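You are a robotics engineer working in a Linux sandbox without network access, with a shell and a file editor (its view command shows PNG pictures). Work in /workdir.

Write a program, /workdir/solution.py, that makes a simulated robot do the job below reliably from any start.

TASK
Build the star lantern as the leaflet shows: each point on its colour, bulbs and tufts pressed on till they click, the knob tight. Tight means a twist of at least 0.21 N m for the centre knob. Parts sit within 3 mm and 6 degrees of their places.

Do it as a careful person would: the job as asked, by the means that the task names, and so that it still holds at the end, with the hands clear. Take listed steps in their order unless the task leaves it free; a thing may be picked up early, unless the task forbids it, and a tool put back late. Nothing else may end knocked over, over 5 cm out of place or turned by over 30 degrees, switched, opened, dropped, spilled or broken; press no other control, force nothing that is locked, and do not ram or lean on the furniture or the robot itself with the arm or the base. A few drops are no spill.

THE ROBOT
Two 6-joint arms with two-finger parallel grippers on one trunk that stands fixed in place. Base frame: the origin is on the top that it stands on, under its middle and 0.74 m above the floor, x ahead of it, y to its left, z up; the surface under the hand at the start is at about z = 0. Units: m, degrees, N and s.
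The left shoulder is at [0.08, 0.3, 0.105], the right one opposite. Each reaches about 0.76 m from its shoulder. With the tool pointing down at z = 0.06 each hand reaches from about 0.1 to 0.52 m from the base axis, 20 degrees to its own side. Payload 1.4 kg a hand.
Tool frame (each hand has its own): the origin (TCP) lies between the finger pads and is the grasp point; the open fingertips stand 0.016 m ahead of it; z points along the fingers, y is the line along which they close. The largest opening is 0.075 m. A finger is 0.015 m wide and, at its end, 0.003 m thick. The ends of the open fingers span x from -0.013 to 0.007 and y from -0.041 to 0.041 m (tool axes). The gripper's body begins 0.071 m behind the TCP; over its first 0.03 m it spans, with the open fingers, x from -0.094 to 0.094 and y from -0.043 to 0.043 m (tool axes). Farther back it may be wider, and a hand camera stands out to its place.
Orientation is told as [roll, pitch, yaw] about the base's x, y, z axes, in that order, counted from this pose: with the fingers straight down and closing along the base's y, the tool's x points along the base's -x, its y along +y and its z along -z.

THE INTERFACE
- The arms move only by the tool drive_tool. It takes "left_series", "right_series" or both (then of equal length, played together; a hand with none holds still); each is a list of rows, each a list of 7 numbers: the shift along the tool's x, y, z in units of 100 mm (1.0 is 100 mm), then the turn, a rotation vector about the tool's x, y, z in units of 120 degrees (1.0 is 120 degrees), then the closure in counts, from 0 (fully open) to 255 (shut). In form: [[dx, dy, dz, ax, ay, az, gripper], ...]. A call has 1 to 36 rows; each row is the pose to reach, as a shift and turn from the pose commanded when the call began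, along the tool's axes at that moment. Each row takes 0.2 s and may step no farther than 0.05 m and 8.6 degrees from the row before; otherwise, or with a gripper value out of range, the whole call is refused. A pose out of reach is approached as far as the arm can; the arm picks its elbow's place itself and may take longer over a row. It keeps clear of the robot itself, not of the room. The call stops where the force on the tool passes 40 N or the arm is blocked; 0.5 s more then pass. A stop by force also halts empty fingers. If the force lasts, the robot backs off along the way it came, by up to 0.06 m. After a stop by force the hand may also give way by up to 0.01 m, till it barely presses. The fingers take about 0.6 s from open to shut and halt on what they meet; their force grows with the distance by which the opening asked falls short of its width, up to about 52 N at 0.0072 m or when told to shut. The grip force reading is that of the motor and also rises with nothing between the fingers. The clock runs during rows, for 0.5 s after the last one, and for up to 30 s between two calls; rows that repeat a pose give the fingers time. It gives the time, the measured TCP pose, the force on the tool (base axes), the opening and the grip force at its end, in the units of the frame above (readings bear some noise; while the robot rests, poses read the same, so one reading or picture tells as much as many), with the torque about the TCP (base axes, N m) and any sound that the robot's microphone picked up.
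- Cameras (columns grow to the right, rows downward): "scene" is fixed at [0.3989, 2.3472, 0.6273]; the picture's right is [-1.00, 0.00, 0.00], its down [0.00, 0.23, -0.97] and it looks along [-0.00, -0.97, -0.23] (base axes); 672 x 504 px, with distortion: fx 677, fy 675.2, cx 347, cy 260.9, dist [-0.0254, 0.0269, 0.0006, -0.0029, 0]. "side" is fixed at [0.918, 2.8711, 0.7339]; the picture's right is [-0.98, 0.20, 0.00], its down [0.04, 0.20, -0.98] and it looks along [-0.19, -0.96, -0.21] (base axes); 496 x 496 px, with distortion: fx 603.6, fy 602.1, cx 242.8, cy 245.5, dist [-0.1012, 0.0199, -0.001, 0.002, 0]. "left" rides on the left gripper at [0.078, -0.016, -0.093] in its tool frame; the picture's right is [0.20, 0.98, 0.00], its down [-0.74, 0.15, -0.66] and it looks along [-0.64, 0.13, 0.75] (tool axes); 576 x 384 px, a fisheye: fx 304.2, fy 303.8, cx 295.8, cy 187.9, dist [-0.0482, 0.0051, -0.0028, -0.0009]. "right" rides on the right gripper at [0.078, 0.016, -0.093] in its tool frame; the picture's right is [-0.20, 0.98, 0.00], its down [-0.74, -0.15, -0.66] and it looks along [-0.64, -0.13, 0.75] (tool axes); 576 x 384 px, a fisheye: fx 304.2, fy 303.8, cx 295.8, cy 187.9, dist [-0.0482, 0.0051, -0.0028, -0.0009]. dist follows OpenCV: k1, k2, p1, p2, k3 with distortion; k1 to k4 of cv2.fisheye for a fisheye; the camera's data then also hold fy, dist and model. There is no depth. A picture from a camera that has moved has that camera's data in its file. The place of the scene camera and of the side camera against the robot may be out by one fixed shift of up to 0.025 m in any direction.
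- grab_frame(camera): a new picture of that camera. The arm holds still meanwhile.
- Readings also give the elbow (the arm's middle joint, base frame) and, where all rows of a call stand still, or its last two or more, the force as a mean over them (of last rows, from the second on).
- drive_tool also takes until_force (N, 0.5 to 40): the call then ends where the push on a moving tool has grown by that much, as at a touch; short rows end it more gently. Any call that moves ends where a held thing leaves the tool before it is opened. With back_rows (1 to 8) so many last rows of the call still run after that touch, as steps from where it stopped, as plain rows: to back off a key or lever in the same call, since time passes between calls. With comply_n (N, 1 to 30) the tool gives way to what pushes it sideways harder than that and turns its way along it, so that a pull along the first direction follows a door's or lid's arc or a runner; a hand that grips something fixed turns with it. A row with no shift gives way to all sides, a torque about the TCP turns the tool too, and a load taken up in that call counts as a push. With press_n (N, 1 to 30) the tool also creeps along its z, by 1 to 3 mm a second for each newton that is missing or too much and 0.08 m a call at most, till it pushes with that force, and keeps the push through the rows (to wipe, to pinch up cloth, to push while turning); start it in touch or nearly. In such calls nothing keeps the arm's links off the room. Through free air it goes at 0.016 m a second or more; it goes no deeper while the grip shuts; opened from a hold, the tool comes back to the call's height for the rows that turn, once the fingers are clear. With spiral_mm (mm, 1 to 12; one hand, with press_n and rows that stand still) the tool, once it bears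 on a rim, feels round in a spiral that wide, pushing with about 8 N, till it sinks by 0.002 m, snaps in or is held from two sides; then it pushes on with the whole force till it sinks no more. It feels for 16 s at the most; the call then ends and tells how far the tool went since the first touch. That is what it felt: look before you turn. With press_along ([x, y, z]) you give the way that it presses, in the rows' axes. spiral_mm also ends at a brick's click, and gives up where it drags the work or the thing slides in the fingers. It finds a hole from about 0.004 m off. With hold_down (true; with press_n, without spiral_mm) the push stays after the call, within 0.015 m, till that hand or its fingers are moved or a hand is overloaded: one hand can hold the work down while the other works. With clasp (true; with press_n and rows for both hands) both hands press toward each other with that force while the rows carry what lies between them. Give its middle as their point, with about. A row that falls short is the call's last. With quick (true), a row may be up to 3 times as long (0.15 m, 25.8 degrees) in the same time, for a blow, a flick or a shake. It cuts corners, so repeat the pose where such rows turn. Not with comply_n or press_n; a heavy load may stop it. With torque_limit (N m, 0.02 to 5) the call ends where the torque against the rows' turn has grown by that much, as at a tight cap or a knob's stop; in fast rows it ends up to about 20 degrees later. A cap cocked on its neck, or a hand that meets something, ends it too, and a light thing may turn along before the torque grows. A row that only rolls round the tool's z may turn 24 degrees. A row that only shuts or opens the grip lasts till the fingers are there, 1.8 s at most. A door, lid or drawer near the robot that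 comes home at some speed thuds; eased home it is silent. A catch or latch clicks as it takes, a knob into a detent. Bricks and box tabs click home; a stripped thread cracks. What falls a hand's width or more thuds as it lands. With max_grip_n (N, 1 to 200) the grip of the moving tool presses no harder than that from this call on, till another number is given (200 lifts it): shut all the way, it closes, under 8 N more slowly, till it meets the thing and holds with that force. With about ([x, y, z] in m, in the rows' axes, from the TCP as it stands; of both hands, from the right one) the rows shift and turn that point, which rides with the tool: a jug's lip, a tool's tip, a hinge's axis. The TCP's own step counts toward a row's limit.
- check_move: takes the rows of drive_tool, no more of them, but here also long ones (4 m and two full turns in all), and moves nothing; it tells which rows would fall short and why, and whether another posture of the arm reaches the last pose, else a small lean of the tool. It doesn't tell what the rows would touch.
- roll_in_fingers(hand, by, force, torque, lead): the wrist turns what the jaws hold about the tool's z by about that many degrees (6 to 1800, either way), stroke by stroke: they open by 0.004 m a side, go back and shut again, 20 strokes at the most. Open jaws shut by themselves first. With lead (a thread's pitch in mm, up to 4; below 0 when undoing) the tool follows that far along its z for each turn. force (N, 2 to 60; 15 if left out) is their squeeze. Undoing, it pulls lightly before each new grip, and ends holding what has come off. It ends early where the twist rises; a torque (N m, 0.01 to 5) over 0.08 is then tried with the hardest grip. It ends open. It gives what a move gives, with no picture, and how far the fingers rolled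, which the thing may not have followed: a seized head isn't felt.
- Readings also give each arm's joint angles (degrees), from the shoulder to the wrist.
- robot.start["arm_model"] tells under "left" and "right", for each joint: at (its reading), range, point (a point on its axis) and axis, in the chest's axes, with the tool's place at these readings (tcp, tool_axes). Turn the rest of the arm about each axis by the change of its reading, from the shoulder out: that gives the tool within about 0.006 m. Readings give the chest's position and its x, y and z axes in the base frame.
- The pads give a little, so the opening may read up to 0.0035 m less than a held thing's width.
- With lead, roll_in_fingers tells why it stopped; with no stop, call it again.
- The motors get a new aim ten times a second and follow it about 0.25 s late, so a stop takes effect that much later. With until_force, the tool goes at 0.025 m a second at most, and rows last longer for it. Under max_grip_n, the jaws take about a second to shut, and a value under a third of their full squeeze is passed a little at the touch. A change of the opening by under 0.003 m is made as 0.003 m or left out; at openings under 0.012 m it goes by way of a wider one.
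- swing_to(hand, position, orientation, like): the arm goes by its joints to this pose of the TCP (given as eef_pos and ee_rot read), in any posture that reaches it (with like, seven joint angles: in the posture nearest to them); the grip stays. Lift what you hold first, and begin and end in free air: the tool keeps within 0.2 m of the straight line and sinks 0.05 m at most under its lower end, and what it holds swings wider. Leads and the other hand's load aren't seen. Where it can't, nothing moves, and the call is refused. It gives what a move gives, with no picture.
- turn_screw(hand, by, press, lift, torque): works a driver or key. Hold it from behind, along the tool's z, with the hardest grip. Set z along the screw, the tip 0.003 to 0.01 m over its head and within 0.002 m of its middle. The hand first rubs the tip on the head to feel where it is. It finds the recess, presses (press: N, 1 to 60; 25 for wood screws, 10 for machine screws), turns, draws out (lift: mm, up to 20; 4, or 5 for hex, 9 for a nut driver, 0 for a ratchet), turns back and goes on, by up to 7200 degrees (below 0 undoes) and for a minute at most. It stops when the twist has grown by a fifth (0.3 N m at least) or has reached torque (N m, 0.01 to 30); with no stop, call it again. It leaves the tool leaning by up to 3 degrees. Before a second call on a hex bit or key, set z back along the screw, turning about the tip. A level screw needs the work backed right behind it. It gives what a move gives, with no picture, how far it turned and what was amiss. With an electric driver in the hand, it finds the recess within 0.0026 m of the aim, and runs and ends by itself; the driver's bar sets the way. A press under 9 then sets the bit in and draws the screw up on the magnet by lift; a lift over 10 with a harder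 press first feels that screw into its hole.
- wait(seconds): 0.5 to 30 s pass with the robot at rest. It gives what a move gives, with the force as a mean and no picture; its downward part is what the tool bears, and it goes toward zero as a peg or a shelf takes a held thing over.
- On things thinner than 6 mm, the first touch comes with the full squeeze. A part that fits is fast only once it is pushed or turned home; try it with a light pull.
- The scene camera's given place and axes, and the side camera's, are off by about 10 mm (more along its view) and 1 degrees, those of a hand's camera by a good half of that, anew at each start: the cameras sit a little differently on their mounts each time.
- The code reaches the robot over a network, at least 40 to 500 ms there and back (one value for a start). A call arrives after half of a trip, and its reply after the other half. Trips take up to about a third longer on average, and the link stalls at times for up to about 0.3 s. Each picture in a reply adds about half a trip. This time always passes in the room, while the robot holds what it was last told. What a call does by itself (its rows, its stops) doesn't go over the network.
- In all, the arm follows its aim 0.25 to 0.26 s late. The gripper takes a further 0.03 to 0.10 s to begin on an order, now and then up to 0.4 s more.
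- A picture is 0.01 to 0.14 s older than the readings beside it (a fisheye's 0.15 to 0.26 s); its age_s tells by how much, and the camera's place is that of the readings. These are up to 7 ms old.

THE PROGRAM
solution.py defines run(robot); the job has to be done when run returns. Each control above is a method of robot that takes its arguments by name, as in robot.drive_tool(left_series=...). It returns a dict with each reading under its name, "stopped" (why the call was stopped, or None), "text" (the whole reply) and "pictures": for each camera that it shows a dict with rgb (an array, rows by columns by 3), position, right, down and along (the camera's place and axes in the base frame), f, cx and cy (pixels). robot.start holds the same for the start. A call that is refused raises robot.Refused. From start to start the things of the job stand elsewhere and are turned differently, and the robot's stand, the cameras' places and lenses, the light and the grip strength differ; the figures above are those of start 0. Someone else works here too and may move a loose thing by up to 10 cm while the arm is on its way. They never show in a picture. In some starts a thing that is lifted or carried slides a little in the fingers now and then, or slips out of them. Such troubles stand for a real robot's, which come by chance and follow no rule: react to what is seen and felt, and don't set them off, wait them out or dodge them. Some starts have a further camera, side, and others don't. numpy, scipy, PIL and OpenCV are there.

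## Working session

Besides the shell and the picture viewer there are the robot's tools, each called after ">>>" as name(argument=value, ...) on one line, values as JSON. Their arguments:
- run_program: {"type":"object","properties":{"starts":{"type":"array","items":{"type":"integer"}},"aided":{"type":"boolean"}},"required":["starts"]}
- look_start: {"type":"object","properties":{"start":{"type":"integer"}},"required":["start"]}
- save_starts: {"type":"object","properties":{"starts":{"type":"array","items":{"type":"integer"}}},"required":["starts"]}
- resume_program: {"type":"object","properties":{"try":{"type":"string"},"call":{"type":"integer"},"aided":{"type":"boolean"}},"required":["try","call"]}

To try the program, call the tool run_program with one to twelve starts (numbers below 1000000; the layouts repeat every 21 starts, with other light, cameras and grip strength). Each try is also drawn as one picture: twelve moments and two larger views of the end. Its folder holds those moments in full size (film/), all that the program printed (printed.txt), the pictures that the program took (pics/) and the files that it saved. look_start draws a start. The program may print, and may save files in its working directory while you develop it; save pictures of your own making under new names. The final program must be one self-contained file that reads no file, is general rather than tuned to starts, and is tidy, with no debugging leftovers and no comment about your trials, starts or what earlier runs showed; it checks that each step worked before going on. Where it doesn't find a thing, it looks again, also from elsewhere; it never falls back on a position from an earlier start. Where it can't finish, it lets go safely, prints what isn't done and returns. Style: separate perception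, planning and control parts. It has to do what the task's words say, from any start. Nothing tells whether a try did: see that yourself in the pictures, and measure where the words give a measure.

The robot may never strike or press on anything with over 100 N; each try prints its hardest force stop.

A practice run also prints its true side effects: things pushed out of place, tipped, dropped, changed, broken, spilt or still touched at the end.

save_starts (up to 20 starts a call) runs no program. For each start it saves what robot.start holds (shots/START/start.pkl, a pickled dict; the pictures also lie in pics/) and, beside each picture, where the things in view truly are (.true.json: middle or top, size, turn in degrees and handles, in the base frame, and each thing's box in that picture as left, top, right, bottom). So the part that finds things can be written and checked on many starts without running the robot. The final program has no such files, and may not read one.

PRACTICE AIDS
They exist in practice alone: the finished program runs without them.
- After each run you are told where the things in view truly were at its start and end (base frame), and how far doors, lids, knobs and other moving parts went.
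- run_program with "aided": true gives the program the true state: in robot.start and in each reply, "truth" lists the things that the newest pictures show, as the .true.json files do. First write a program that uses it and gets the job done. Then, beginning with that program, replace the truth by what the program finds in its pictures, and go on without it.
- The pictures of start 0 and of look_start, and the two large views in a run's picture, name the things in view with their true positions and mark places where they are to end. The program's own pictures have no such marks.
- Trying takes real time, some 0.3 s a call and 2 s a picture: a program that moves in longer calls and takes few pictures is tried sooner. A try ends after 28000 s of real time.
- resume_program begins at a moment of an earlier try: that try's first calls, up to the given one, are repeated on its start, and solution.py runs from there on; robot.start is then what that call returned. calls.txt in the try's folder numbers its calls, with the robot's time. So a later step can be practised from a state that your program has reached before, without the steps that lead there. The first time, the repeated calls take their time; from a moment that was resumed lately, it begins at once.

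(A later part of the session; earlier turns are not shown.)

```bash
cd /workdir && cat parts/40_world.py
```

```text
# =============================================================================
# Perception: fitting models to pictures
# =============================================================================

class Fit:
    """A shape's pose in one picture, refined from a guess by its edges.

    start is the guess in the camera's axes, spread the covariance of its twist,
    and covered tells for points in the camera's axes whether something hides them.
    """

    def __init__(self, picture, shape, start, spread, covered, blur):
        self.picture, self.shape, self.start, self.covered = picture, shape, start, covered
        self.spread = spread + blur
        doubt, results = self.doubt(), []
        for approach in (self.as_guessed, self.by_outline, self.by_colour):
            self.twist, self.info, self.pull = np.zeros(6), np.zeros((6, 6)), np.zeros(6)
            self.count = self.match = 0
            approach(doubt)
            for reach in (2.5, 2.0):
                self.refine(reach)
            self.tint = agreement(picture, shape, self.pose, covered)
            strain = self.twist @ np.linalg.solve(self.spread, self.twist)
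            results.append((self.good + self.match - 0.004 * strain, dict(vars(self))))
            if self.good and self.match > 0.82:
                break
        vars(self).update(max(results, key=lambda result: result[0])[1])
        soften = np.linalg.inv(np.eye(6) + self.info @ blur)
        self.info, self.pull = soften @ self.info, soften @ self.pull

    @property
    def pose(self):
        return nudged(self.start, self.twist)

    @property
    def good(self):
        sharp = self.count > 80 and self.match > 0.78
        return (self.count >= np.clip(150 * self.shape.radius, 10, 24) and self.match > self.shape.crispness
                and self.tint > (0.2 if sharp else 0.55))

    def slopes(self, points, pulls):
        return np.c_[pulls, np.cross(points - self.start[:3, 3], pulls)]

    def doubt(self):
        """How many pixels the guess may be off."""
        points = apply(self.start, self.shape.corners[::max(len(self.shape.corners) // 24, 1)])
        points = points[self.picture.inside(self.picture.project(points), -30)]
        worst = 0.0
        for direction in np.eye(3)[:2] if len(points) else ():
            slopes = self.slopes(points, image_edges(self.picture, points, np.tile(direction, (len(points), 1)))[2])
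            worst = max(worst, np.einsum("ni,ij,nj->n", slopes, self.spread, slopes).mean())
        return np.clip(3 * np.sqrt(worst), 3, 60)

    def as_guessed(self, doubt):
        self.refine(min(doubt, 4))

    def by_outline(self, doubt):
        self.slide(doubt, with_edges=True)
        for reach in (7, 5, 3.5):
            self.refine(min(doubt, reach))

    def by_colour(self, doubt):
        reach = min(doubt, 8 if self.slide(doubt, with_edges=False) else 45)
        while reach > 2.5:
            self.refine(reach, by_colour=True)
            reach *= 0.65

    def slide(self, reach, with_edges):
        """Shifts the guess across the picture to where its colours, and its edges too, agree best."""
        picture = self.picture
        points, colours = visible_spots(picture, self.shape, self.start, self.covered)
        if len(points) < 4:
            return False
        shifts = np.stack(np.meshgrid(*[np.linspace(-reach, reach, 2 * int(reach / 2) + 1)] * 2), -1).reshape(-1, 2)
        pixels = picture.project(points) + shifts[:, None]
        score = sum(picture.sample(picture.colours[c], pixels[:, colours == c]).sum(1) for c in np.unique(colours)) / len(points)
        rim, directions, _ = self.visible_edges()
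        if with_edges and len(rim):
            stride = len(rim) // 150 + 1
            pixels, normals, _ = image_edges(picture, rim[::stride], directions[::stride])
            pixels = pixels + shifts[:, None]
            change = picture.sample(picture.image, pixels + 1.5 * normals) - picture.sample(picture.image, pixels - 1.5 * normals)
            score += np.minimum(np.linalg.norm(change, axis=-1) / 45, 1).mean(1)
        weights = np.exp(40 * score - 40 * score.max() - 2 * (shifts ** 2).sum(1) / reach ** 2)
        best = np.linalg.norm(shifts - shifts[weights.argmax()], axis=1) < 6
        shift = np.average(shifts[best], axis=0, weights=weights[best])
        middle = np.tile(points.mean(0), (2, 1))
        _, normals, pulls = image_edges(picture, middle, np.eye(3)[:2])
        slopes = self.slopes(middle, pulls)
        self.twist = self.spread @ slopes.T @ np.linalg.solve(slopes @ self.spread @ slopes.T + np.eye(2), normals @ shift)
        return True

    def visible_edges(self):
        """Points and directions in the camera's axes, and inner colours, of the edges that should show."""
        now = self.pose
        eye = inverse(now)[:3, 3]
        points, directions, inner = self.shape.edges(eye)
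        keep = self.picture.inside(self.picture.project(apply(now, points)))
        keep[keep] = ~hidden(points[keep], eye, self.shape.faces)
        keep[keep] = ~self.covered(apply(now, points[keep]))
        return apply(now, points[keep]), directions[keep] @ now[:3, :3].T, inner[keep]

    def refine(self, reach, by_colour=False):
        points, directions, inner = self.visible_edges()
        keep = (inner >= 0) | (not by_colour)
        if keep.sum() < 6:
            return
        picture, points = self.picture, points[keep]
        pixels, normals, pulls = image_edges(picture, points, directions[keep])
        offsets, strength = picture.find_edges(pixels, normals, reach, inner[keep] if by_colour else None)
        slopes = self.slopes(points, pulls)
        offsets += slopes @ self.twist
        density = min(1, self.shape.spacing * picture.focal[0] / np.linalg.norm(points, axis=1).mean() / 4)
        for _ in range(5):
            miss = offsets - slopes @ self.twist
            weights = density * strength / (1 + (4 * miss / reach) ** 2) * min(1, 2.5 / reach)
            self.info, self.pull = slopes.T @ (slopes * weights[:, None]), slopes.T @ (weights * offsets)
            self.twist = np.linalg.solve(np.eye(6) + self.spread @ self.info, self.spread @ self.pull)
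        self.count, self.match = len(miss), np.mean((np.abs(miss) < 1.2) & (strength > 0.2))
        self.pixels = pixels  # dev


def visible_spots(picture, shape, place, covered):
    """The shape's colour spots that should show, in the camera's axes, and their colours."""
    points = np.vstack([np.zeros((0, 3))] + [p for p, _ in shape.spots])
    colours = np.array([COLOURS.index(c) for p, c in shape.spots for _ in p], int)
    eye = inverse(place)[:3, 3]
    keep = picture.inside(picture.project(apply(place, points)))
    keep[keep] = ~hidden(points[keep] + 2 * MM * unit(eye - points[keep]), eye, shape.faces)
    keep[keep] = ~covered(apply(place, points[keep]))
    return apply(place, points[keep]), colours[keep]


def agreement(picture, shape, place, covered):
    """How well a shape's colours show at a place in the camera's axes; middling if few of them are in view."""
    points, colours = visible_spots(picture, shape, place, covered)
    u, v = picture.project(points).round().astype(int).T
    return (picture.colours[colours, v, u].sum() + 2 * 0.7) / (len(points) + 2)


# =============================================================================
# Perception: one estimate of the arms' errors and of where things are
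# =============================================================================

STIFFNESS = np.array([80.0, 80, 80, 10, 10, 10])
FLEX = np.array([0.03, 0.03, 0.03, 0.2, 0.2, 0.2]) * DEG
SLACK = np.array([0.26, 0.33, 0.33, 0.14, 0.16, 0.12]) * DEG
SLACK_TORQUE = np.array([0.5, 0.5, 0.5, 0.17, 0.17, 0.17])


def gravity(chain, q):
    """The torque that the arm's weight puts on each joint."""
    places, rots = chain.links(q)
    masses = [(1.24, (places[0] + places[1]) / 2), (0.85, places[1] + rots[2] @ [-0.054, 0, 0.12]),
              (0.46, places[2] + rots[3] @ [0, 0, 0.055]), (0.35, places[3] + rots[4] @ [0, 0, 0.036]),
              (0.7, places[3] + rots[5] @ [0, 0, 0.09])]
    torque = np.zeros(6)
    for link, (mass, centre) in enumerate(masses, 2):
        torque[:link] -= 9.81 * mass * chain.jacobian(q, centre)[2, :link]
    return torque


def give(torque):
    """How far each link stays behind its motor under a motor torque."""
    return FLEX * torque + SLACK * np.tanh(torque / SLACK_TORQUE)


class Calibration:
    """How an arm's true links and camera differ from what its motors read."""

    BASE, OFFSET, GIVE, WOBBLE, MOUNT = slice(0, 6), slice(6, 12), slice(12, 18), slice(18, 24), slice(24, 30)
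    SPREAD = np.r_[0.012, 0.006, 0.002, np.array([0.25, 0.2, 0.01, 0.7, 0.6, 1.0, 3.0, 2.0, 3.5]) * DEG, [0.3] * 6,
                   np.array([0.04, 0.03, 0.03, 0.05, 0.05, 0.05]) * DEG, 0.006, 0.004, 0.006, [0.45 * DEG] * 3]

    def __init__(self, chain):
        self.chain, side = chain, chain.side
        axes = np.array([[0.203 * side, 0.979, 0], [-0.7385, 0.153 * side, -0.6567], [-0.643, 0.133 * side, 0.754]])
        self.nominal = pose([0.078, -0.016 * side, -0.093], Rotation.from_matrix(axes.T).as_matrix())
        self.errors = np.zeros(30)
        self.errors[self.BASE] = 0, 0, -0.002, 0, -0.85 * DEG, 0

    @property
    def base(self):
        return nudged(pose(self.chain.base), self.errors[self.BASE]) @ pose(-self.chain.base)

    @property
    def mount(self):
        return nudged(self.nominal, self.errors[self.MOUNT])

    def lead(self, lag):
        """Link angles less motor angles, while the links give by lag."""
        return self.errors[self.OFFSET] + self.errors[self.WOBBLE] - lag * (1 + self.errors[self.GIVE])

    def tool(self, angles):
        return self.base @ self.chain.tool(angles)

    def solve(self, tool):
        return self.chain.solve(inverse(self.base) @ tool, self.errors[self.OFFSET])

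    def tool_slopes(self, motors, lag):
        """The tool's twist per unit of each error."""
        angles = motors + self.lead(lag)
        jacobian = self.chain.jacobian(angles)
        base = carry(self.chain.tool(angles)[:3, 3] - self.chain.base)
        return np.hstack([base, jacobian, -jacobian * lag, jacobian, np.zeros((6, 6))])


def carry(arm):
    """Carries a twist over to a point that lies arm away on the same body."""
    out = np.eye(6)
    out[:3, 3:] = np.cross(np.eye(3), arm).T
    return out


def both(rot):
    return np.kron(np.eye(2), rot)


class View:
    """A picture together with the state of the arm that took it."""

    def __init__(self, hand, picture, motors, lag, opening):
        self.hand, self.picture, self.motors, self.lag, self.opening = hand, picture, motors, lag, opening
        self.mask = None


class Thing:
    """A part: its pose is in the base frame, or in the tool's axes while a hand holds it."""

    def __init__(self, kind, shape, colour=None):
        self.kind, self.shape, self.colour = kind, shape, colour
        self.name = f"{colour} {kind}" if colour else kind
        self.pose = self.home = self.holder = self.seat = self.slot = None
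        self.mounted = []

    @property
    def landmarks(self):
        """The large pieces by which the thing is located."""
        return [self] + [part for part in self.mounted if part.kind == "point"]


# How far a picture's fit of a kind is trusted: across and along the view per metre of distance, and in turn.
BLUR = {"frame": (0.0004, 0.001, 0.03), "point": (0.002, 0.006, 0.5), "hand": (0.001, 0.004, 0.1),
        "leaflet": (0.02, 0.05, 3.0)}
SMALL_BLUR = (0.003, 0.05, 3.0)
PLAY = np.array([0.6 * MM, 0.6 * MM, 0.4 * MM, 0.2 * DEG, 0.2 * DEG, 0.7 * DEG])


def blur_of(kind, place):
    across, depth, angle = BLUR.get(kind, SMALL_BLUR)
    at = place[:3, 3]
    blur = np.diag([across ** 2 * (at @ at)] * 3 + [(angle * DEG) ** 2] * 3)
    blur[:3, :3] += depth ** 2 * np.outer(at, at)
    return blur


class World:
    """A Kalman filter over both arms' errors and the poses of all things."""

    def __init__(self, things):
        self.things = things
        self.arms = {hand: Calibration(chain) for hand, chain in CHAINS.items()}
        self.slots = {hand: slice(30 * i, 30 * i + 30) for i, hand in enumerate(CHAINS)}
        for i, thing in enumerate(things):
            thing.slot = slice(60 + 6 * i, 66 + 6 * i)
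        self.cov = np.diag(np.r_[Calibration.SPREAD, Calibration.SPREAD, np.zeros(6 * len(things))] ** 2)
        self.last_motors = {}

    def put(self, thing, place, spread, holder=None):
        """Sets a thing's pose anew; spread holds the deviations of its twist."""
        thing.pose, thing.holder = place, holder
        self.cov[thing.slot] = self.cov[:, thing.slot] = 0
        for part in thing.mounted:
            self.attach(part, thing, part.seat)
        self.loosen(thing, spread)

    def attach(self, part, thing, seat):
        """Sets a part on a seat that is given in a thing's axes."""
        part.pose, part.holder, part.seat = thing.pose @ seat, None, seat
        link = carry(part.pose[:3, 3] - thing.pose[:3, 3])
        self.cov[part.slot] = link @ self.cov[thing.slot]
        self.cov[:, part.slot] = self.cov[:, thing.slot] @ link.T
        self.loosen(part, PLAY)
        if part not in thing.mounted:
            thing.mounted.append(part)

    @staticmethod
    def forget(thing):
        for part in [thing] + thing.mounted:
            part.pose = part.holder = None

    def loosen(self, thing, spread):
        """Allows for a thing having moved, together with those that are mounted on it."""
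        slopes = np.zeros((len(self.cov), 6))
        for part in [thing] + thing.mounted:
            slopes[part.slot] = carry(part.pose[:3, 3] - thing.pose[:3, 3]) * spread
        self.cov += slopes @ slopes.T

    def snapshot(self):
        return self.cov.copy(), [arm.errors.copy() for arm in self.arms.values()], [thing.pose for thing in self.things]

    def restore(self, snapshot):
        self.cov, errors, poses = snapshot
        for arm, values in zip(self.arms.values(), errors):
            arm.errors = values
        for thing, place in zip(self.things, poses):
            thing.pose = place

    def tool(self, view):
        arm = self.arms[view.hand]
        return arm.tool(view.motors + arm.lead(view.lag))

    def camera(self, view):
        return self.tool(view) @ self.arms[view.hand].mount

    def relative(self, view, thing):
        """A thing's pose in the camera's axes, and its twist there per unit of the state."""
        arm, tool = self.arms[view.hand], self.tool(view)
        camera = tool @ arm.mount
        place = tool @ thing.pose if thing.holder else thing.pose
        slopes = np.zeros((6, len(self.cov)))
        own = slopes[:, self.slots[view.hand]]
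        if not thing.holder:
            own -= carry(place[:3, 3] - tool[:3, 3]) @ arm.tool_slopes(view.motors, view.lag)
        own[:, arm.MOUNT] = -carry(place[:3, 3] - camera[:3, 3]) @ both(tool[:3, :3])
        if thing.slot:
            slopes[:, thing.slot] = both(tool[:3, :3]) if thing.holder else np.eye(6)
        return inverse(camera) @ place, both(camera[:3, :3].T) @ slopes

    def correct(self, slopes, info, pull):
        spread = self.cov @ slopes.T
        gain = spread @ np.linalg.inv(np.eye(6) + info @ slopes @ spread)
        step = gain @ pull
        self.cov -= gain @ info @ spread.T
        self.cov = (self.cov + self.cov.T) / 2
        for hand, arm in self.arms.items():
            arm.errors += step[self.slots[hand]]
        for thing in self.things:
            if thing.pose is not None:
                thing.pose = nudged(thing.pose, step[thing.slot])

    def touch(self, view, part, thing, excess):
        """Takes in that a held part rests on a thing, where the estimate has it higher by excess."""
        (held, held_slopes), (place, slopes) = self.relative(view, part), self.relative(view, thing)
        up = np.r_[self.camera(view)[2, :3], 0, 0, 0] / (0.6 * MM)
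        self.correct(held_slopes - carry(held[:3, 3] - place[:3, 3]) @ slopes, np.outer(up, up), -up * excess / (0.6 * MM))

    def follow(self, hand, motors):
        """Lets the short-lived part of an arm's error fade as its joints move on."""
        kept = np.exp(-np.abs(motors - self.last_motors.get(hand, motors)).max() / (12 * DEG))
        self.last_motors[hand] = motors
        index = np.arange(len(self.cov))[self.slots[hand]][Calibration.WOBBLE]
        self.arms[hand].errors[Calibration.WOBBLE] *= kept
        self.cov[index] *= kept
        self.cov[:, index] *= kept
        self.cov[index, index] += (1 - kept ** 2) * Calibration.SPREAD[Calibration.WOBBLE] ** 2

    def hand_mask(self, view):
        """The pixels that the hand and its load fill."""
        if view.mask is not None:
            return view.mask
        mask = np.zeros(view.picture.image.shape[:2], np.uint8)
        mount = self.arms[view.hand].mount
        load = [apply(t.pose, body) for t in self.things if t.holder == view.hand for body in t.shape.bodies]
        for cloud in hand_shape(view.opening).bodies + load:
            rim = along(outline(cloud, mount[:3, 3]), 2 * MM)[0]
            cv2.fillPoly(mask, [view.picture.project(apply(inverse(mount), rim)).round().astype(np.int32)], 1)
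        view.mask = cv2.dilate(mask, np.ones((7, 7), np.uint8))
        return view.mask

    def in_sight(self, view, points):
        """The pixels of points in the base frame, and whether they lie in the picture and off the hand."""
        pixels = view.picture.project((points - self.camera(view)[:3, 3]) @ self.camera(view)[:3, :3])
        return pixels, view.picture.inside(pixels) & (view.picture.sample(self.hand_mask(view), pixels) == 0)

    def cover(self, view, thing):
        """A test for points in the camera's axes: does the hand or another thing hide them?"""
        to_camera, mount = inverse(self.camera(view)), inverse(self.arms[view.hand].mount)
        others = [(t.shape, to_camera @ t.pose) for t in self.things if t is not thing and t.pose is not None and not t.holder]
        if thing.holder:
            others.append((hand_shape(view.opening), mount))

        def covered(points):
            out = np.zeros(len(points), bool)
            if not thing.holder:
                out = view.picture.sample(self.hand_mask(view), view.picture.project(points)) > 0
            rays, lengths = unit(points), np.linalg.norm(points, axis=1)
            for shape, place in others:
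                at = place[:3, 3]
                near = np.linalg.norm(at - rays * np.minimum(rays @ at, lengths)[:, None], axis=1) < shape.extent
                if near.any():
                    back = inverse(place)
                    out[near] |= hidden(apply(back, points[near]), back[:3, 3], shape.faces)
            return out
        return covered

    def fit(self, view, thing):
        place, slopes = self.relative(view, thing)
        spread = slopes @ self.cov @ slopes.T
        return Fit(view.picture, thing.shape, place, spread, self.cover(view, thing), blur_of(thing.kind, place)), slopes

    def fit_mount(self, view):
        """Finds the camera's place on the hand from the outline of the fingers."""
        for _ in range(2):
            hand = Thing("hand", hand_shape(view.opening, self.arms[view.hand].mount[1, 3]))
            hand.pose, hand.holder, hand.shape.faces = pose(), view.hand, []
            place, slopes = self.relative(view, hand)
            fit = Fit(view.picture, hand.shape, place, slopes @ self.cov @ slopes.T,
                      lambda points: np.zeros(len(points), bool), blur_of("hand", place))
            self.correct(slopes, fit.info, fit.pull)
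        return fit
```

```bash
cd /workdir && cat parts/45_search.py parts/50_room.py parts/52_views.py parts/55_grips.py parts/57_reach.py
```

```text
# =============================================================================
# Perception: finding things and keeping track of them
# =============================================================================

AREA = (-0.15, 0.95), (-0.65, 0.85)
STANDING = {"bulb": 6 * MM}
NEW_SPREAD = np.array([0.008, 0.008, 0.0003, 0.002, 0.002, 0.1])
SLIDE_SPREAD = np.array([3 * MM, 0.2 * MM, 3 * MM, 0.5 * DEG, 5 * DEG, 3 * DEG])


def table_grid(step, area=AREA):
    x, y = np.meshgrid(*[np.arange(low, high, step) for low, high in area])
    return np.c_[x.ravel(), y.ravel(), np.zeros(x.size)]


def votes(world, views, spots, places):
    """How well colour spots agree with the views, for each place (-0.5 to 0.5)."""
    total, weight = np.zeros(len(places)), np.full(len(places), 0.4)
    count = sum(len(points) for points, _ in spots)
    for view in views:
        distance = np.linalg.norm(places[:, :3, 3] - world.camera(view)[:3, 3], axis=1)
        nearness = np.minimum(0.3 / distance, 1.2) ** 2 / count
        for points, colour in spots:
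            pixels, seen = world.in_sight(view, apply(places, points))
            shares = view.picture.sample(view.picture.colours[COLOURS.index(colour)], pixels)
            total += nearness * (seen * (shares - 0.5)).sum(1)
            weight += nearness * seen.sum(1)
    return total / weight


def taken(world, points, but, margin=0.0):
    """Which points lie over another thing, or within margin of it."""
    out = np.zeros(len(points), bool)
    for thing in world.things:
        if thing not in but and thing.pose is not None and not thing.holder:
            local = apply(inverse(thing.pose), points)
            local[:, 2] = 3 * MM
            if thing.kind == "frame" or thing.shape.round:
                out |= np.hypot(local[:, 0], local[:, 1]) < min(thing.shape.radius, 0.145) + margin
            else:
                out |= np.any([(local @ faces[:, :3].T + faces[:, 3]).max(1) < margin for faces in thing.shape.faces], axis=0)
    return out


def candidates(world, views, thing, area):
    """The likeliest places of a thing that stands on the table, best first."""
    shape = thing.shape
    step = np.clip(shape.radius / 3.5, 3.5 * MM, 15 * MM)
    cells = table_grid(step, area) + UP * STANDING.get(thing.kind, 0)
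    cells = cells[~taken(world, cells, [thing] + [t for t in world.things if t.kind == "block"], 6 * MM)]
    points, colour = min(shape.spots, key=lambda spots: np.hypot(*spots[0].T[:2]).min())
    key = [(points[[np.hypot(*points.T[:2]).argmin()]] * [0, 0, 1], colour)]
    if thing.kind == "frame":
        key = [(circle(0.008, 0.02, 3), "white")]
    score = votes(world, views, key, pose(cells)) + (len(thing.landmarks) > 1)
    cells, score = cells[score > 0], score[score > 0]
    if shape.radius < 0.1 and len(cells):
        score += votes(world, views, [(circle(shape.radius + 0.013, 0.005, 6), "wood")], pose(cells))
    cells = cells[np.argsort(-score)[:2500 if shape.radius > 0.1 else 500]]
    if not len(cells):
        return
    yaws = np.arange(0, 360, 360 if shape.round else 15) * DEG
    places = pose(cells[:, None], turn(2, yaws)).reshape(-1, 4, 4)
    spots = [(p, c) for p, c in shape.spots + shape.halo if all(c != part.colour for part in thing.mounted)]
    spots += [(apply(part.seat, p), c) for part in thing.landmarks[1:] for p, c in part.shape.spots]
    for stride in (4, 1):
        score = votes(world, views, [(p[::stride], c) for p, c in spots], places)
        best = np.argsort(-score)[:600]
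        places, score = places[best], score[best]
    nearby = np.array(list(itertools.product((-1, -0.5, 0, 0.5, 1), repeat=3))) * [step, step, 12 * DEG * (not shape.round)]
    nearby, found = flat_pose(*np.unique(nearby, axis=0).T), []
    for place in places[score > 0.05]:
        if all(np.linalg.norm(place[:3, 3] - other[:3, 3]) > 3 * step for other in found):
            found.append(place)
            score = votes(world, views, spots, place @ nearby)
            weights = np.exp(100 * (score - score.max()))
            middle = np.average(np.c_[nearby[:, :2, 3], yaw_of(nearby)], axis=0, weights=weights)
            yield place @ flat_pose(*middle)


def expected(world, view, thing):
    """Whether enough of a thing should show in a view to be worth a fit."""
    place = world.relative(view, thing)[0]
    if np.linalg.norm(place[:3, 3]) > min(0.3 + 8 * thing.shape.radius, 0.8):
        return False
    points = apply(place, thing.shape.edges(inverse(place)[:3, 3])[0][::3])
    seen = view.picture.inside(view.picture.project(points))
    seen[seen] = ~world.cover(view, thing)(points[seen])
    return seen.mean() > (0.06 if thing.mounted else 0.3 if thing.shape.radius > 0.1 or thing.seat is not None else 0.55)


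def track(world, view, thing):
    """Fits a thing in a view and takes that in; returns whether the view bears it out. A held part may have slid."""
    def slid():
        return np.linalg.norm(np.cross(fit.twist[:3], unit(fit.start[:3, 3]))) > 1.5 * MM or np.linalg.norm(fit.twist[3:]) > 5 * DEG

    fit, slopes = world.fit(view, thing)
    if thing.holder and (slid() or not fit.good):
        before, first = world.snapshot(), fit
        world.loosen(thing, SLIDE_SPREAD)
        fit, slopes = world.fit(view, thing)
        if not (fit.good and slid()):
            world.restore(before)
            fit = first
        log("slide?", fit is not first, fit.twist * ([1000] * 3 + [1 / DEG] * 3))
    log_fit(world, view, thing, fit)
    if fit.good:
        world.correct(slopes, fit.info, fit.pull)
    return fit.good


def confirm(world, views, thing):
    """Fits a thing in the views that should show it; returns how many fits agree and how many do not."""
    pairs = [(view, part) for view in views for part in thing.landmarks if expected(world, view, part)]
    pairs.sort(key=lambda pair: np.linalg.norm(world.relative(*pair)[0][:3, 3]))
    agreed = sum(track(world, view, part) for view, part in pairs)
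    return agreed, len(pairs) - agreed


def find(world, views, things, area=AREA):
    """Looks for things of one kind in the views, and takes those that the views bear out into the world."""
    missing = [thing for thing in things if thing.pose is None]
    for place in itertools.islice(candidates(world, views, missing[0], area), len(missing) + 4) if missing else ():
        thing = missing[0]
        if taken(world, place[None, :3, 3], [t for t in world.things if t.kind == "block"])[0]:
            continue
        before = world.snapshot()
        world.put(thing, place, NEW_SPREAD * [1, 1, 1, 1, 1, not thing.shape.round])
        agreed, refused = confirm(world, views, thing)
        if agreed > refused / 2 and agreed >= min(len(views), 2) - (refused == 0):
            missing.pop(0)
            if not missing:
                break
        else:
            world.restore(before)
    return not missing


# =============================================================================
# Planning: free room and routes
# =============================================================================

# Balls that fill one finger, row by row: z, first and last x, distance from the pad, radius (mm).
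FINGER_ROWS = ((11.5, -6, 6, 1.5, 2.5), (6, -10, 5, 2, 3), (-1, -16, 4, 3, 3.5), (-9, -22, 3, 4, 4.5),
               (-19, -29, 1, 6, 6.5), (-31, -38, -1, 9, 9), (-45, -48, -4, 12, 11.5), (-63, -80, -5, 14, 14))


def hand_balls(side, opening, coarse=False):
    """Balls (x, y, z, radius) that fill the hand, in the tool's axes."""
    balls = [(x, s * (opening / MM / 2 + y), z, r) for z, back, front, y, r in FINGER_ROWS for s in (-1, 1)
             for x in np.linspace(back, front, int((front - back) / (1.6 * r)) + 2)]
    if coarse:
        balls = [(-10, 0, -20, 55), (-50, 0, -55, 60)]
    balls += [(x, y, -84, 24) for x in (-72, -44, -12) for y in (-24, 24)]
    balls += [(-44, 0, -125, 33), (-44, 0, -165, 35), (79, -16 * side, -94, 19), (50, -10 * side, -112, 18), (12, 0, -120, 20)]
    return np.array(balls) * MM


def load_balls(thing, held):
    """Small balls on the underside of a thing that has the pose held in the tool's axes."""
    rim = footprint(thing.shape.corners, 12 * MM)
    points = apply(held, np.vstack([rim, rim[::2] / 2]))
    return np.c_[points, np.zeros(len(points))]


def arm_balls(chain, angles, carried):
    """Centres and radii of the balls that the tool carries, followed by those of the arm."""
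    places, rots = chain.links(angles)
    motor = rots[3][..., 0] * 0.06
    arm = [places[3], places[3] + motor, places[3] - motor] + [places[1] + (places[2] - places[1]) * s for s in (1, 0.66, 0.33, 0)]
    centres = np.concatenate([apply(pose(places[4], rots[5]), carried[:, :3]), np.stack(arm, -2)], -2)
    return centres, np.r_[carried[:, 3], 0.04, 0.035, 0.035, 0.045, 0.04, 0.04, 0.05]


def from_segment(points, a, b):
    a, b = np.asarray(a, float)[..., None, :], np.asarray(b, float)[..., None, :]
    share = np.clip(((points - a) * (b - a)).sum(-1) / ((b - a) ** 2).sum(-1), 0, 1)
    return np.linalg.norm(points - a - share[..., None] * (b - a), axis=-1)


class Room:
    """The room that one arm has among the things, the other arm and the robot's body.

    The arm keeps above floor, and near the trunk for as long as the wall is not found.
    """

    ENOUGH, ROUTE_MARGIN, NEAR = 0.035, 0.022, np.array([0.39, 0.43])

    def __init__(self, world, hand, opening, other, load=None, ignore=(), floor=0.0):
        self.arm, self.other, self.floor = world.arms[hand], other, floor
        self.walled = any(thing.kind == "leaflet" and thing.pose is None for thing in world.things)
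        self.carried = hand_balls(self.arm.chain.side, opening)
        if load is not None:
            self.carried = np.vstack([self.carried, load])
        self.obstacles = [(t.shape, t.pose) for t in world.things if t.pose is not None and not t.holder and t not in ignore]

    def body_gap(self, angles):
        """The distance from the robot's own body, by a rough model of it."""
        chain = self.arm.chain
        centres, radii = arm_balls(chain, angles, self.carried)
        places = chain.links(angles)[0]
        own = np.minimum(from_segment(centres, chain.base * [1, 1, 0], chain.base) - 0.045,
                         from_segment(centres, places[0], places[1]) - 0.042)
        own[..., -4:] = 1
        plates = np.linalg.norm((np.abs(centres * [1, chain.side, 1] - [0.06, 0.3, 0]) - [0.035, 0.1, 0.02]).clip(0), axis=-1)
        mast = np.minimum(from_segment(centres, (-0.007, 0, 0), (-0.007, 0, 0.055)) - 0.05,
                          from_segment(centres, (0, 0, 0.05), (-0.18, 0, 0.6)) - 0.028)
        return (np.minimum(np.minimum(own, plates), mast) - radii).min(-1)

    def gap(self, angles):
        """The distance from the table, the things and the other arm, up to ENOUGH."""
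        centres, radii = arm_balls(self.arm.chain, angles, self.carried)
        points, radii = apply(self.arm.base, centres.reshape(-1, 3)), np.tile(radii, len(centres))
        gaps = np.minimum(points[:, 2] - radii - self.floor, self.ENOUGH)
        if self.walled:
            gaps = np.minimum(gaps, (self.NEAR - np.abs(points[:, :2])).min(1) - radii)
        for shape, place in self.obstacles:
            near = np.flatnonzero(np.linalg.norm(points - place[:3, 3], axis=1) < shape.extent + radii + self.ENOUGH)
            local = apply(inverse(place), points[near])
            low = local[:, 2] < shape.height + radii[near] + self.ENOUGH
            near, local = near[low], local[low]
            for faces in shape.faces if len(near) else ():
                gaps[near] = np.minimum(gaps[near], (local @ faces[:, :3].T + faces[:, 3]).max(1) - radii[near])
        for centre, radius in zip(*self.other):
            gaps = np.minimum(gaps, np.linalg.norm(points - centre, axis=1) - radii - radius - 0.02)
        return gaps.reshape(len(centres), -1).min(1)

    def clearance(self, angles):
        return np.minimum(self.gap(angles), self.body_gap(angles))

    def route(self, start, goal, rng):
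        """Joint waypoints of a short free way from start to goal, or None."""
        ends = np.array([start, goal])
        slack = self.clearance(ends) - 0.002

        def free(a, b):
            steps = np.linspace(a, b, int(np.abs(a - b).max() / (2 * DEG)) + 2)
            relief = slack + 0.06 * np.abs(steps[:, None] - ends).max(2)
            return np.all(self.clearance(steps) > np.minimum(relief.min(1), self.ROUTE_MARGIN))

        if free(start, goal):
            return ends
        chain = self.arm.chain
        for spread in (0.25, 0.5, 0.8):
            nodes = start + (goal - start) * rng.uniform(-0.2, 1.2, (400, 1)).clip(0, 1)
            nodes += rng.normal(0, spread, (400, 6)) * rng.uniform(0.3, 1, (400, 1)) * [0.6, 1, 1, 1, 1, 1]
            nodes = np.clip(nodes, np.maximum(chain.low + 4 * DEG, [-9, -9, 22 * DEG, -9, -1.2, -9]),
                            np.minimum(chain.high - 4 * DEG, [9, 9, 9, 9, 1.2, 9]))
            nodes = np.vstack([ends, nodes[self.clearance(nodes) > self.ROUTE_MARGIN + 0.005][:120]])
            lengths = np.linalg.norm((nodes[:, None] - nodes) * [2, 2, 1.5, 1, 0.7, 0.5], axis=2) + 0.2
            proven = set()
            for _ in range(120):
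                before = dijkstra(lengths, indices=1, return_predecessors=True)[1]
                way = [0]
                while way[-1] != 1 and before[way[-1]] >= 0:
                    way.append(before[way[-1]])
                if way[-1] != 1:
                    break
                for a, b in sorted(set(itertools.pairwise(way)) - proven):
                    if not free(nodes[a], nodes[b]):
                        lengths[a, b] = lengths[b, a] = 0
                        break
                    proven.add((a, b))
                else:
                    return nodes[way]
        return None


# =============================================================================
# Planning: where to look from
# =============================================================================

def sight(world, sample, cameras, points):
    """How well each camera pose shows each point (0 to 1); sample is any view by that camera."""
    local = apply(inverse(cameras), points)
    pixels, distance = sample.picture.project(local), np.linalg.norm(local, axis=-1)
    seen = sample.picture.inside(pixels, 20) & (sample.picture.sample(world.hand_mask(sample), pixels) == 0)
    steep = (cameras[..., None, 2, 3] - points[:, 2]) / distance
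    return seen * np.clip(0.28 / distance, 0, 1) ** 2 * np.clip(steep / 0.6, 0, 1)


def lookouts(room, rng, count=2500):
    """Free joint values at which the camera looks down on the table, and its poses there."""
    arm = room.arm
    angles = rng.uniform([-100, -45, 35, 15, -50, -110], [100, 70, 140, 85, 50, 110], (count, 6)) * DEG
    tools = arm.tool(angles)
    cameras = tools @ arm.mount
    keep = np.flatnonzero((tools[:, 2, 3] > 0.07) & (cameras[:, 2, 3] < 0.42) & (cameras[:, 2, 2] < -0.35))
    keep = keep[room.clearance(angles[keep]) > 0.03]
    return angles[keep], cameras[keep]


def effort(start, angles):
    return 1 + 0.25 * np.linalg.norm((angles - start) * [2, 2, 1.5, 1, 0.7, 0.5], axis=-1)


def lookouts_on(world, room, sample, start, thing, rng):
    """Lookouts on a thing, first those that are near and tell the most about its place and the arm's errors."""
    angles, cameras = lookouts(room, rng)
    quality = sight(world, sample, cameras, apply(thing.pose, thing.shape.corners[::7])).mean(1)
    best = np.argsort(-quality)[:40]
    doubts = []
    for q in angles[best]:
        slopes = world.relative(View(sample.hand, None, q, sample.lag, sample.opening), thing)[1] * np.repeat([1, 0.2], 3)[:, None]
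        doubts.append(np.linalg.slogdet(np.eye(6) + slopes @ world.cov @ slopes.T / MM ** 2)[1])
    return angles[best[np.argsort(-np.array(doubts) * quality[best] / effort(start, angles[best]))]]


# =============================================================================
# Planning: grips
# =============================================================================

# How each kind is held: height of the fingertips on it, its width there (mm), and the squeeze (N).
GRIPS = {"bulb": (13.0, 18.0, 30), "point": (50.0, 15.7, 50), "rosette": (8.0, 27.7, 40),
         "knob": (3.5, 29.8, 50), "tuft": (6.0, 27.0, 30), "frame": (62.0, 7.5, 25)}
FINGERTIPS = np.array([FINGER["tip"], FINGER["tip_back"]]) * [MM, 0, MM]
PAD = np.array([0, 0, 9 * MM])
HEADINGS = np.arange(0, 360, 15) * DEG
PITCHES = np.arange(-30, 66, 5) * DEG
TURNS = pose(rot=turn(2, HEADINGS))


def grip_pose(kind, heading, pitch):
    """The tool's pose in the axes of a part that it holds."""
    rot = tool_turn(heading, pitch)
    place = -rot @ PAD
    place[..., 2] = GRIPS[kind][0] * MM - (rot @ FINGERTIPS.T)[..., 2, :].min(-1)
    return pose(place, rot)


def approach_opening(kind):
    return (GRIPS[kind][1] + 18) * MM


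def rise_of(kind):
    """How far the hand comes straight down on a part."""
    return 0.06 if kind == "point" else 0.04


def tool_costs(room, tools, rise):
    """How awkward it is for one arm to come down by rise on each tool pose; inf where it fails."""
    low, low_margin = room.arm.solve(shifted(tools, UP * 0.008))
    high, high_margin = room.arm.solve(shifted(tools, UP * rise))
    margin = np.minimum(low_margin, high_margin)
    costs = np.full(margin.shape, np.inf)
    ok = margin > 2.5 * DEG
    if ok.any():
        gap = np.minimum(room.gap(low[ok]), room.gap(high[ok]) - 0.004)
        body = np.minimum(room.body_gap(low[ok]), room.body_gap(high[ok]))
        cost = ((np.arctan2(-tools[ok][:, 2, 0], -tools[ok][:, 2, 2]) - 10 * DEG) / (35 * DEG)) ** 2
        cost += (low[ok][:, 4] / (45 * DEG)) ** 2 + (low[ok][:, 5] / (130 * DEG)) ** 2
        cost += 3 * np.exp(-margin[ok] / (4 * DEG)) + 12 * np.exp(-gap / 0.004) + 8 * np.exp(-body / 0.014)
        costs[ok] = np.where((gap > 0.003) & (body > 0), cost, np.inf)
    return costs


def grip_costs(room, kind, place, rise=None):
    """The cost of each grip (pitch by heading) on a part at place."""
    return tool_costs(room, place @ grip_pose(kind, HEADINGS, PITCHES[:, None]), rise or rise_of(kind))


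def with_first_turn(kind, costs):
    """Costs by heading at a seat; the knob also needs the headings of its first turn."""
    return np.max([np.roll(costs, k, -1) for k in range(4 if kind == "knob" else 1)], axis=0)


def staging_spots(world, thing, yaw):
    """Places between the things where one of them can be set down, and the turns in which it fits at each."""
    others = np.array([t.home[:2] for t in world.things if t.home is not None])
    cells = table_grid(0.045, zip(others.min(0), others.max(0)))
    hull = ConvexHull(others).equations
    cells = cells[(cells[:, :2] @ hull[:, :2].T + hull[:, 2]).max(1) < 0.02]
    places = pose(cells, turn(2, yaw))
    rim = footprint(thing.shape.corners, 15 * MM)
    points = apply(places[:, None] @ TURNS, np.vstack([rim, rim[::3] / 2])).reshape(-1, 3)
    blocked = taken(world, points, [thing], 0.02) | (np.hypot(*points.T[:2]) < 0.08)
    blocked |= np.all(np.abs(np.abs(points[:, :2]) - [0.06, 0.3]) < [0.07, 0.125], axis=1)
    fits = ~blocked.reshape(len(cells), len(HEADINGS), -1).any(2)
    return places[fits.any(1)], fits[fits.any(1)]


class Transfer:
    """One carry of a part: the hand, its grip in the part's axes, and the staging place unless it goes to its seat."""

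    def __init__(self, hand, pitch, grip, staging, cost):
        self.hand, self.pitch, self.grip, self.staging, self.cost = hand, pitch, grip, staging, cost


EXTRA_CARRY = 2.5


def plan_transfer(world, rooms, thing, goal, failed=()):
    """The first carry of the easiest way to bring a thing to goal, over staging spots if need be; or None.

    Grips like those of the failed transfers are shunned.
    """
    def costs_at(place):
        return np.array([grip_costs(room, thing.kind, place) for room in rooms.values()])

    def any_way(costs):
        return np.broadcast_to(costs.min(-1, keepdims=True), costs.shape) if thing.shape.round else costs

    source, at_goal = costs_at(thing.pose), any_way(with_first_turn(thing.kind, costs_at(goal)))
    for transfer in failed:
        source[list(rooms).index(transfer.hand), np.abs(PITCHES - transfer.pitch) < 8 * DEG] += 1.5
    onward, extra = at_goal, EXTRA_CARRY * (4 if thing.kind == "bulb" else 1)
    if (source + onward).min() > extra + 1:
        spots, fits = staging_spots(world, thing, yaw_of(goal))
        staged = np.array([[any_way(np.roll(costs, -k, -1)) for k in range(len(HEADINGS))] for costs in map(costs_at, spots)])
        for _ in range(2 if len(spots) else 0):
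            via = staged + np.where(fits, extra + (staged + onward).min((2, 3, 4)), np.inf)[:, :, None, None, None]
            onward = np.minimum(at_goal, via.min((0, 1)))
    total = source + onward
    if not np.isfinite(total.min()):
        return None
    best = hand, pitch, heading = np.unravel_index(total.argmin(), total.shape)
    staging = None
    if onward[best] < at_goal[best]:
        spot, k = np.unravel_index(via[:, :, hand, pitch, heading].argmin(), fits.shape)
        staging = spots[spot] @ TURNS[k]
    return Transfer(list(rooms)[hand], PITCHES[pitch], grip_pose(thing.kind, HEADINGS[heading], PITCHES[pitch]), staging, total.min())


def easiest_turn(room, thing, place, at_seat):
    """The pose at a place that is the easiest for the hand that holds a thing; None if it cannot get there."""
    places = place @ (TURNS if thing.shape.round else TURNS[:1])
    costs = tool_costs(room, places @ inverse(thing.pose), rise_of(thing.kind))
    costs = with_first_turn(thing.kind, costs) if at_seat else costs
    return places[costs.argmin()] if np.isfinite(costs.min()) else None


def easiest_spot(world, room, thing):
    """The free pose on the table that is the easiest for the hand that holds a thing; or None."""
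    spots, fits = staging_spots(world, thing, 0.0)
    places = (spots[:, None] @ TURNS)[fits]
    costs = tool_costs(room, places @ inverse(thing.pose), rise_of(thing.kind))
    return places[costs.argmin()] if np.isfinite(costs).any() else None


def plan_stroke(rooms, knob):
    """The hand, pitch, first heading and clockwise sweep of the best stroke for turning the knob; or None."""
    strokes = []
    for hand, room in rooms.items():
        for pitch, row in zip(PITCHES, grip_costs(room, knob.kind, pose(knob.pose[:3, 3]), rise=0.015)):
            for first, heading in enumerate(HEADINGS):
                run = list(itertools.takewhile(lambda cost: cost < 6.5, np.roll(row[::-1], first + 1)[:14]))
                if len(run) > 2:
                    strokes.append((len(run) - 1.5 * np.mean(run), hand, pitch, heading, (len(run) - 1) * HEADINGS[1]))
    return max(strokes)[1:] if strokes else None


# =============================================================================
# Planning: bringing far things within reach
# =============================================================================

HANDY_FRAME, HANDY_POINT, FRAME_ROOM = 0.42, 0.65, 0.18
SHUT_TIPS = np.array([(x, y, z) for x, z in FINGERTIPS[:, ::2] for y in (-2.5 * MM, 2.5 * MM)])


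def reach_to(places):
    """The distance of places from the nearer arm."""
    return np.min([np.linalg.norm((places - chain.base)[..., :2], axis=-1) for chain in CHAINS.values()], axis=0)


def plan_frame_shift(world, frame):
    """A free shift over the table that brings a far frame nearer to an arm; or None."""
    centre, shifts = frame.pose[:3, 3] * [1, 1, 0], table_grid(0.01, [(-0.11, 0.115)] * 2)
    shifts = shifts[np.abs(np.linalg.norm(shifts, axis=1) - 0.065) < 0.05]
    others = [t for t in world.things if t.pose is not None and t is not frame and t not in frame.mounted]
    rims = np.vstack([apply(t.pose, footprint(body, 10 * MM)) for t in others for body in t.shape.bodies]) * [1, 1, 0]
    needed = np.minimum(np.linalg.norm(rims - centre, axis=1) - 0.003, FRAME_ROOM)
    free = np.all(from_segment(rims, centre, centre + shifts) > needed, axis=1)
    gains = reach_to(centre) - np.maximum(reach_to(centre + shifts), HANDY_FRAME)
    worth = np.where(free & (gains > 0.025), gains - 0.25 * np.linalg.norm(shifts, axis=1), 0)
    return shifts[worth.argmax()] if worth.max() > 0 else None


def plan_slide(rooms, kind, place, shift):
    """The hand and the grip with which a handle of a kind is slid from a place by shift; or None."""
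    costs = np.array([np.max([grip_costs(room, kind, shifted(place, shift * share), 0.03) for share in (0, 0.5, 1)], axis=0)
                      for room in rooms.values()])
    hand, pitch, heading = np.unravel_index(costs.argmin(), costs.shape)
    return (list(rooms)[hand], grip_pose(kind, HEADINGS[heading], PITCHES[pitch])) if np.isfinite(costs.min()) else None


def nearer_places(world, rooms, point):
    """Free shifts over the table after which a far point can be gripped, and what that costs; best first."""
    shifts = table_grid(0.015, [(-0.135, 0.14)] * 2)
    lengths, reach = np.linalg.norm(shifts, axis=1), reach_to(point.pose[:3, 3] + shifts)
    ways = apply(point.pose, footprint(point.shape.corners, 8 * MM)) + shifts[:, None, None] * np.linspace(0.25, 1, 7)[:, None, None]
    free = ~taken(world, ways.reshape(-1, 3), [point], 0.01).reshape(len(shifts), -1).any(1)
    shifts = shifts[free & (lengths < 0.14) & (reach < reach_to(point.pose[:3, 3]) - 0.015) & (reach > HANDY_POINT - 0.02)]
    costs = np.array([min(grip_costs(room, point.kind, shifted(point.pose, shift)).min() for room in rooms.values())
                      + 10 * np.linalg.norm(shift) for shift in shifts])
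    return [(shifts[i], costs[i]) for i in np.argsort(costs) if np.isfinite(costs[i])]


def plan_draw(places, rooms, point):
    """The hand, the spot of its fingertips and its pose on a point's top, and the shift to one of the places; or None."""
    lead, swing, pitch, roll = np.reshape(np.meshgrid(np.arange(14, 25, 5) * MM, np.arange(-15, 16, 5) * DEG,
                                                      np.arange(50, 73, 4) * DEG, np.arange(-105, 106, 15) * DEG), (4, -1))
    offers = []
    for hand, room in rooms.items():
        away = unit((point.pose[:3, 3] - room.arm.chain.base) * [1, 1, 0])
        rots = tool_turn(bearing(away) + swing, pitch, roll)
        tips = SHUT_TIPS[(rots @ SHUT_TIPS.T)[:, 2].argmin(1)]
        tools = pose(point.pose[:3, 3] + UP * POINT_TOP * MM - lead[:, None] * away - np.einsum("nij,nj->ni", rots, tips), rots)
        at_start = tool_costs(room, tools, 0.03) + 150 * lead
        able = np.argsort(at_start)[:150]
        for shift, cost in places[:12]:
            costs = at_start[able] + tool_costs(room, shifted(tools[able], shift / 2), 0.03) + tool_costs(room, shifted(tools[able], shift), 0.03)
            best = able[costs.argmin()]
            offers.append((cost + costs.min() / 3, hand, tips[best], inverse(point.pose) @ tools[best], shift))
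    best = min(offers, key=lambda offer: offer[0], default=(np.inf,))
    return best[1:] if np.isfinite(best[0]) else None
```

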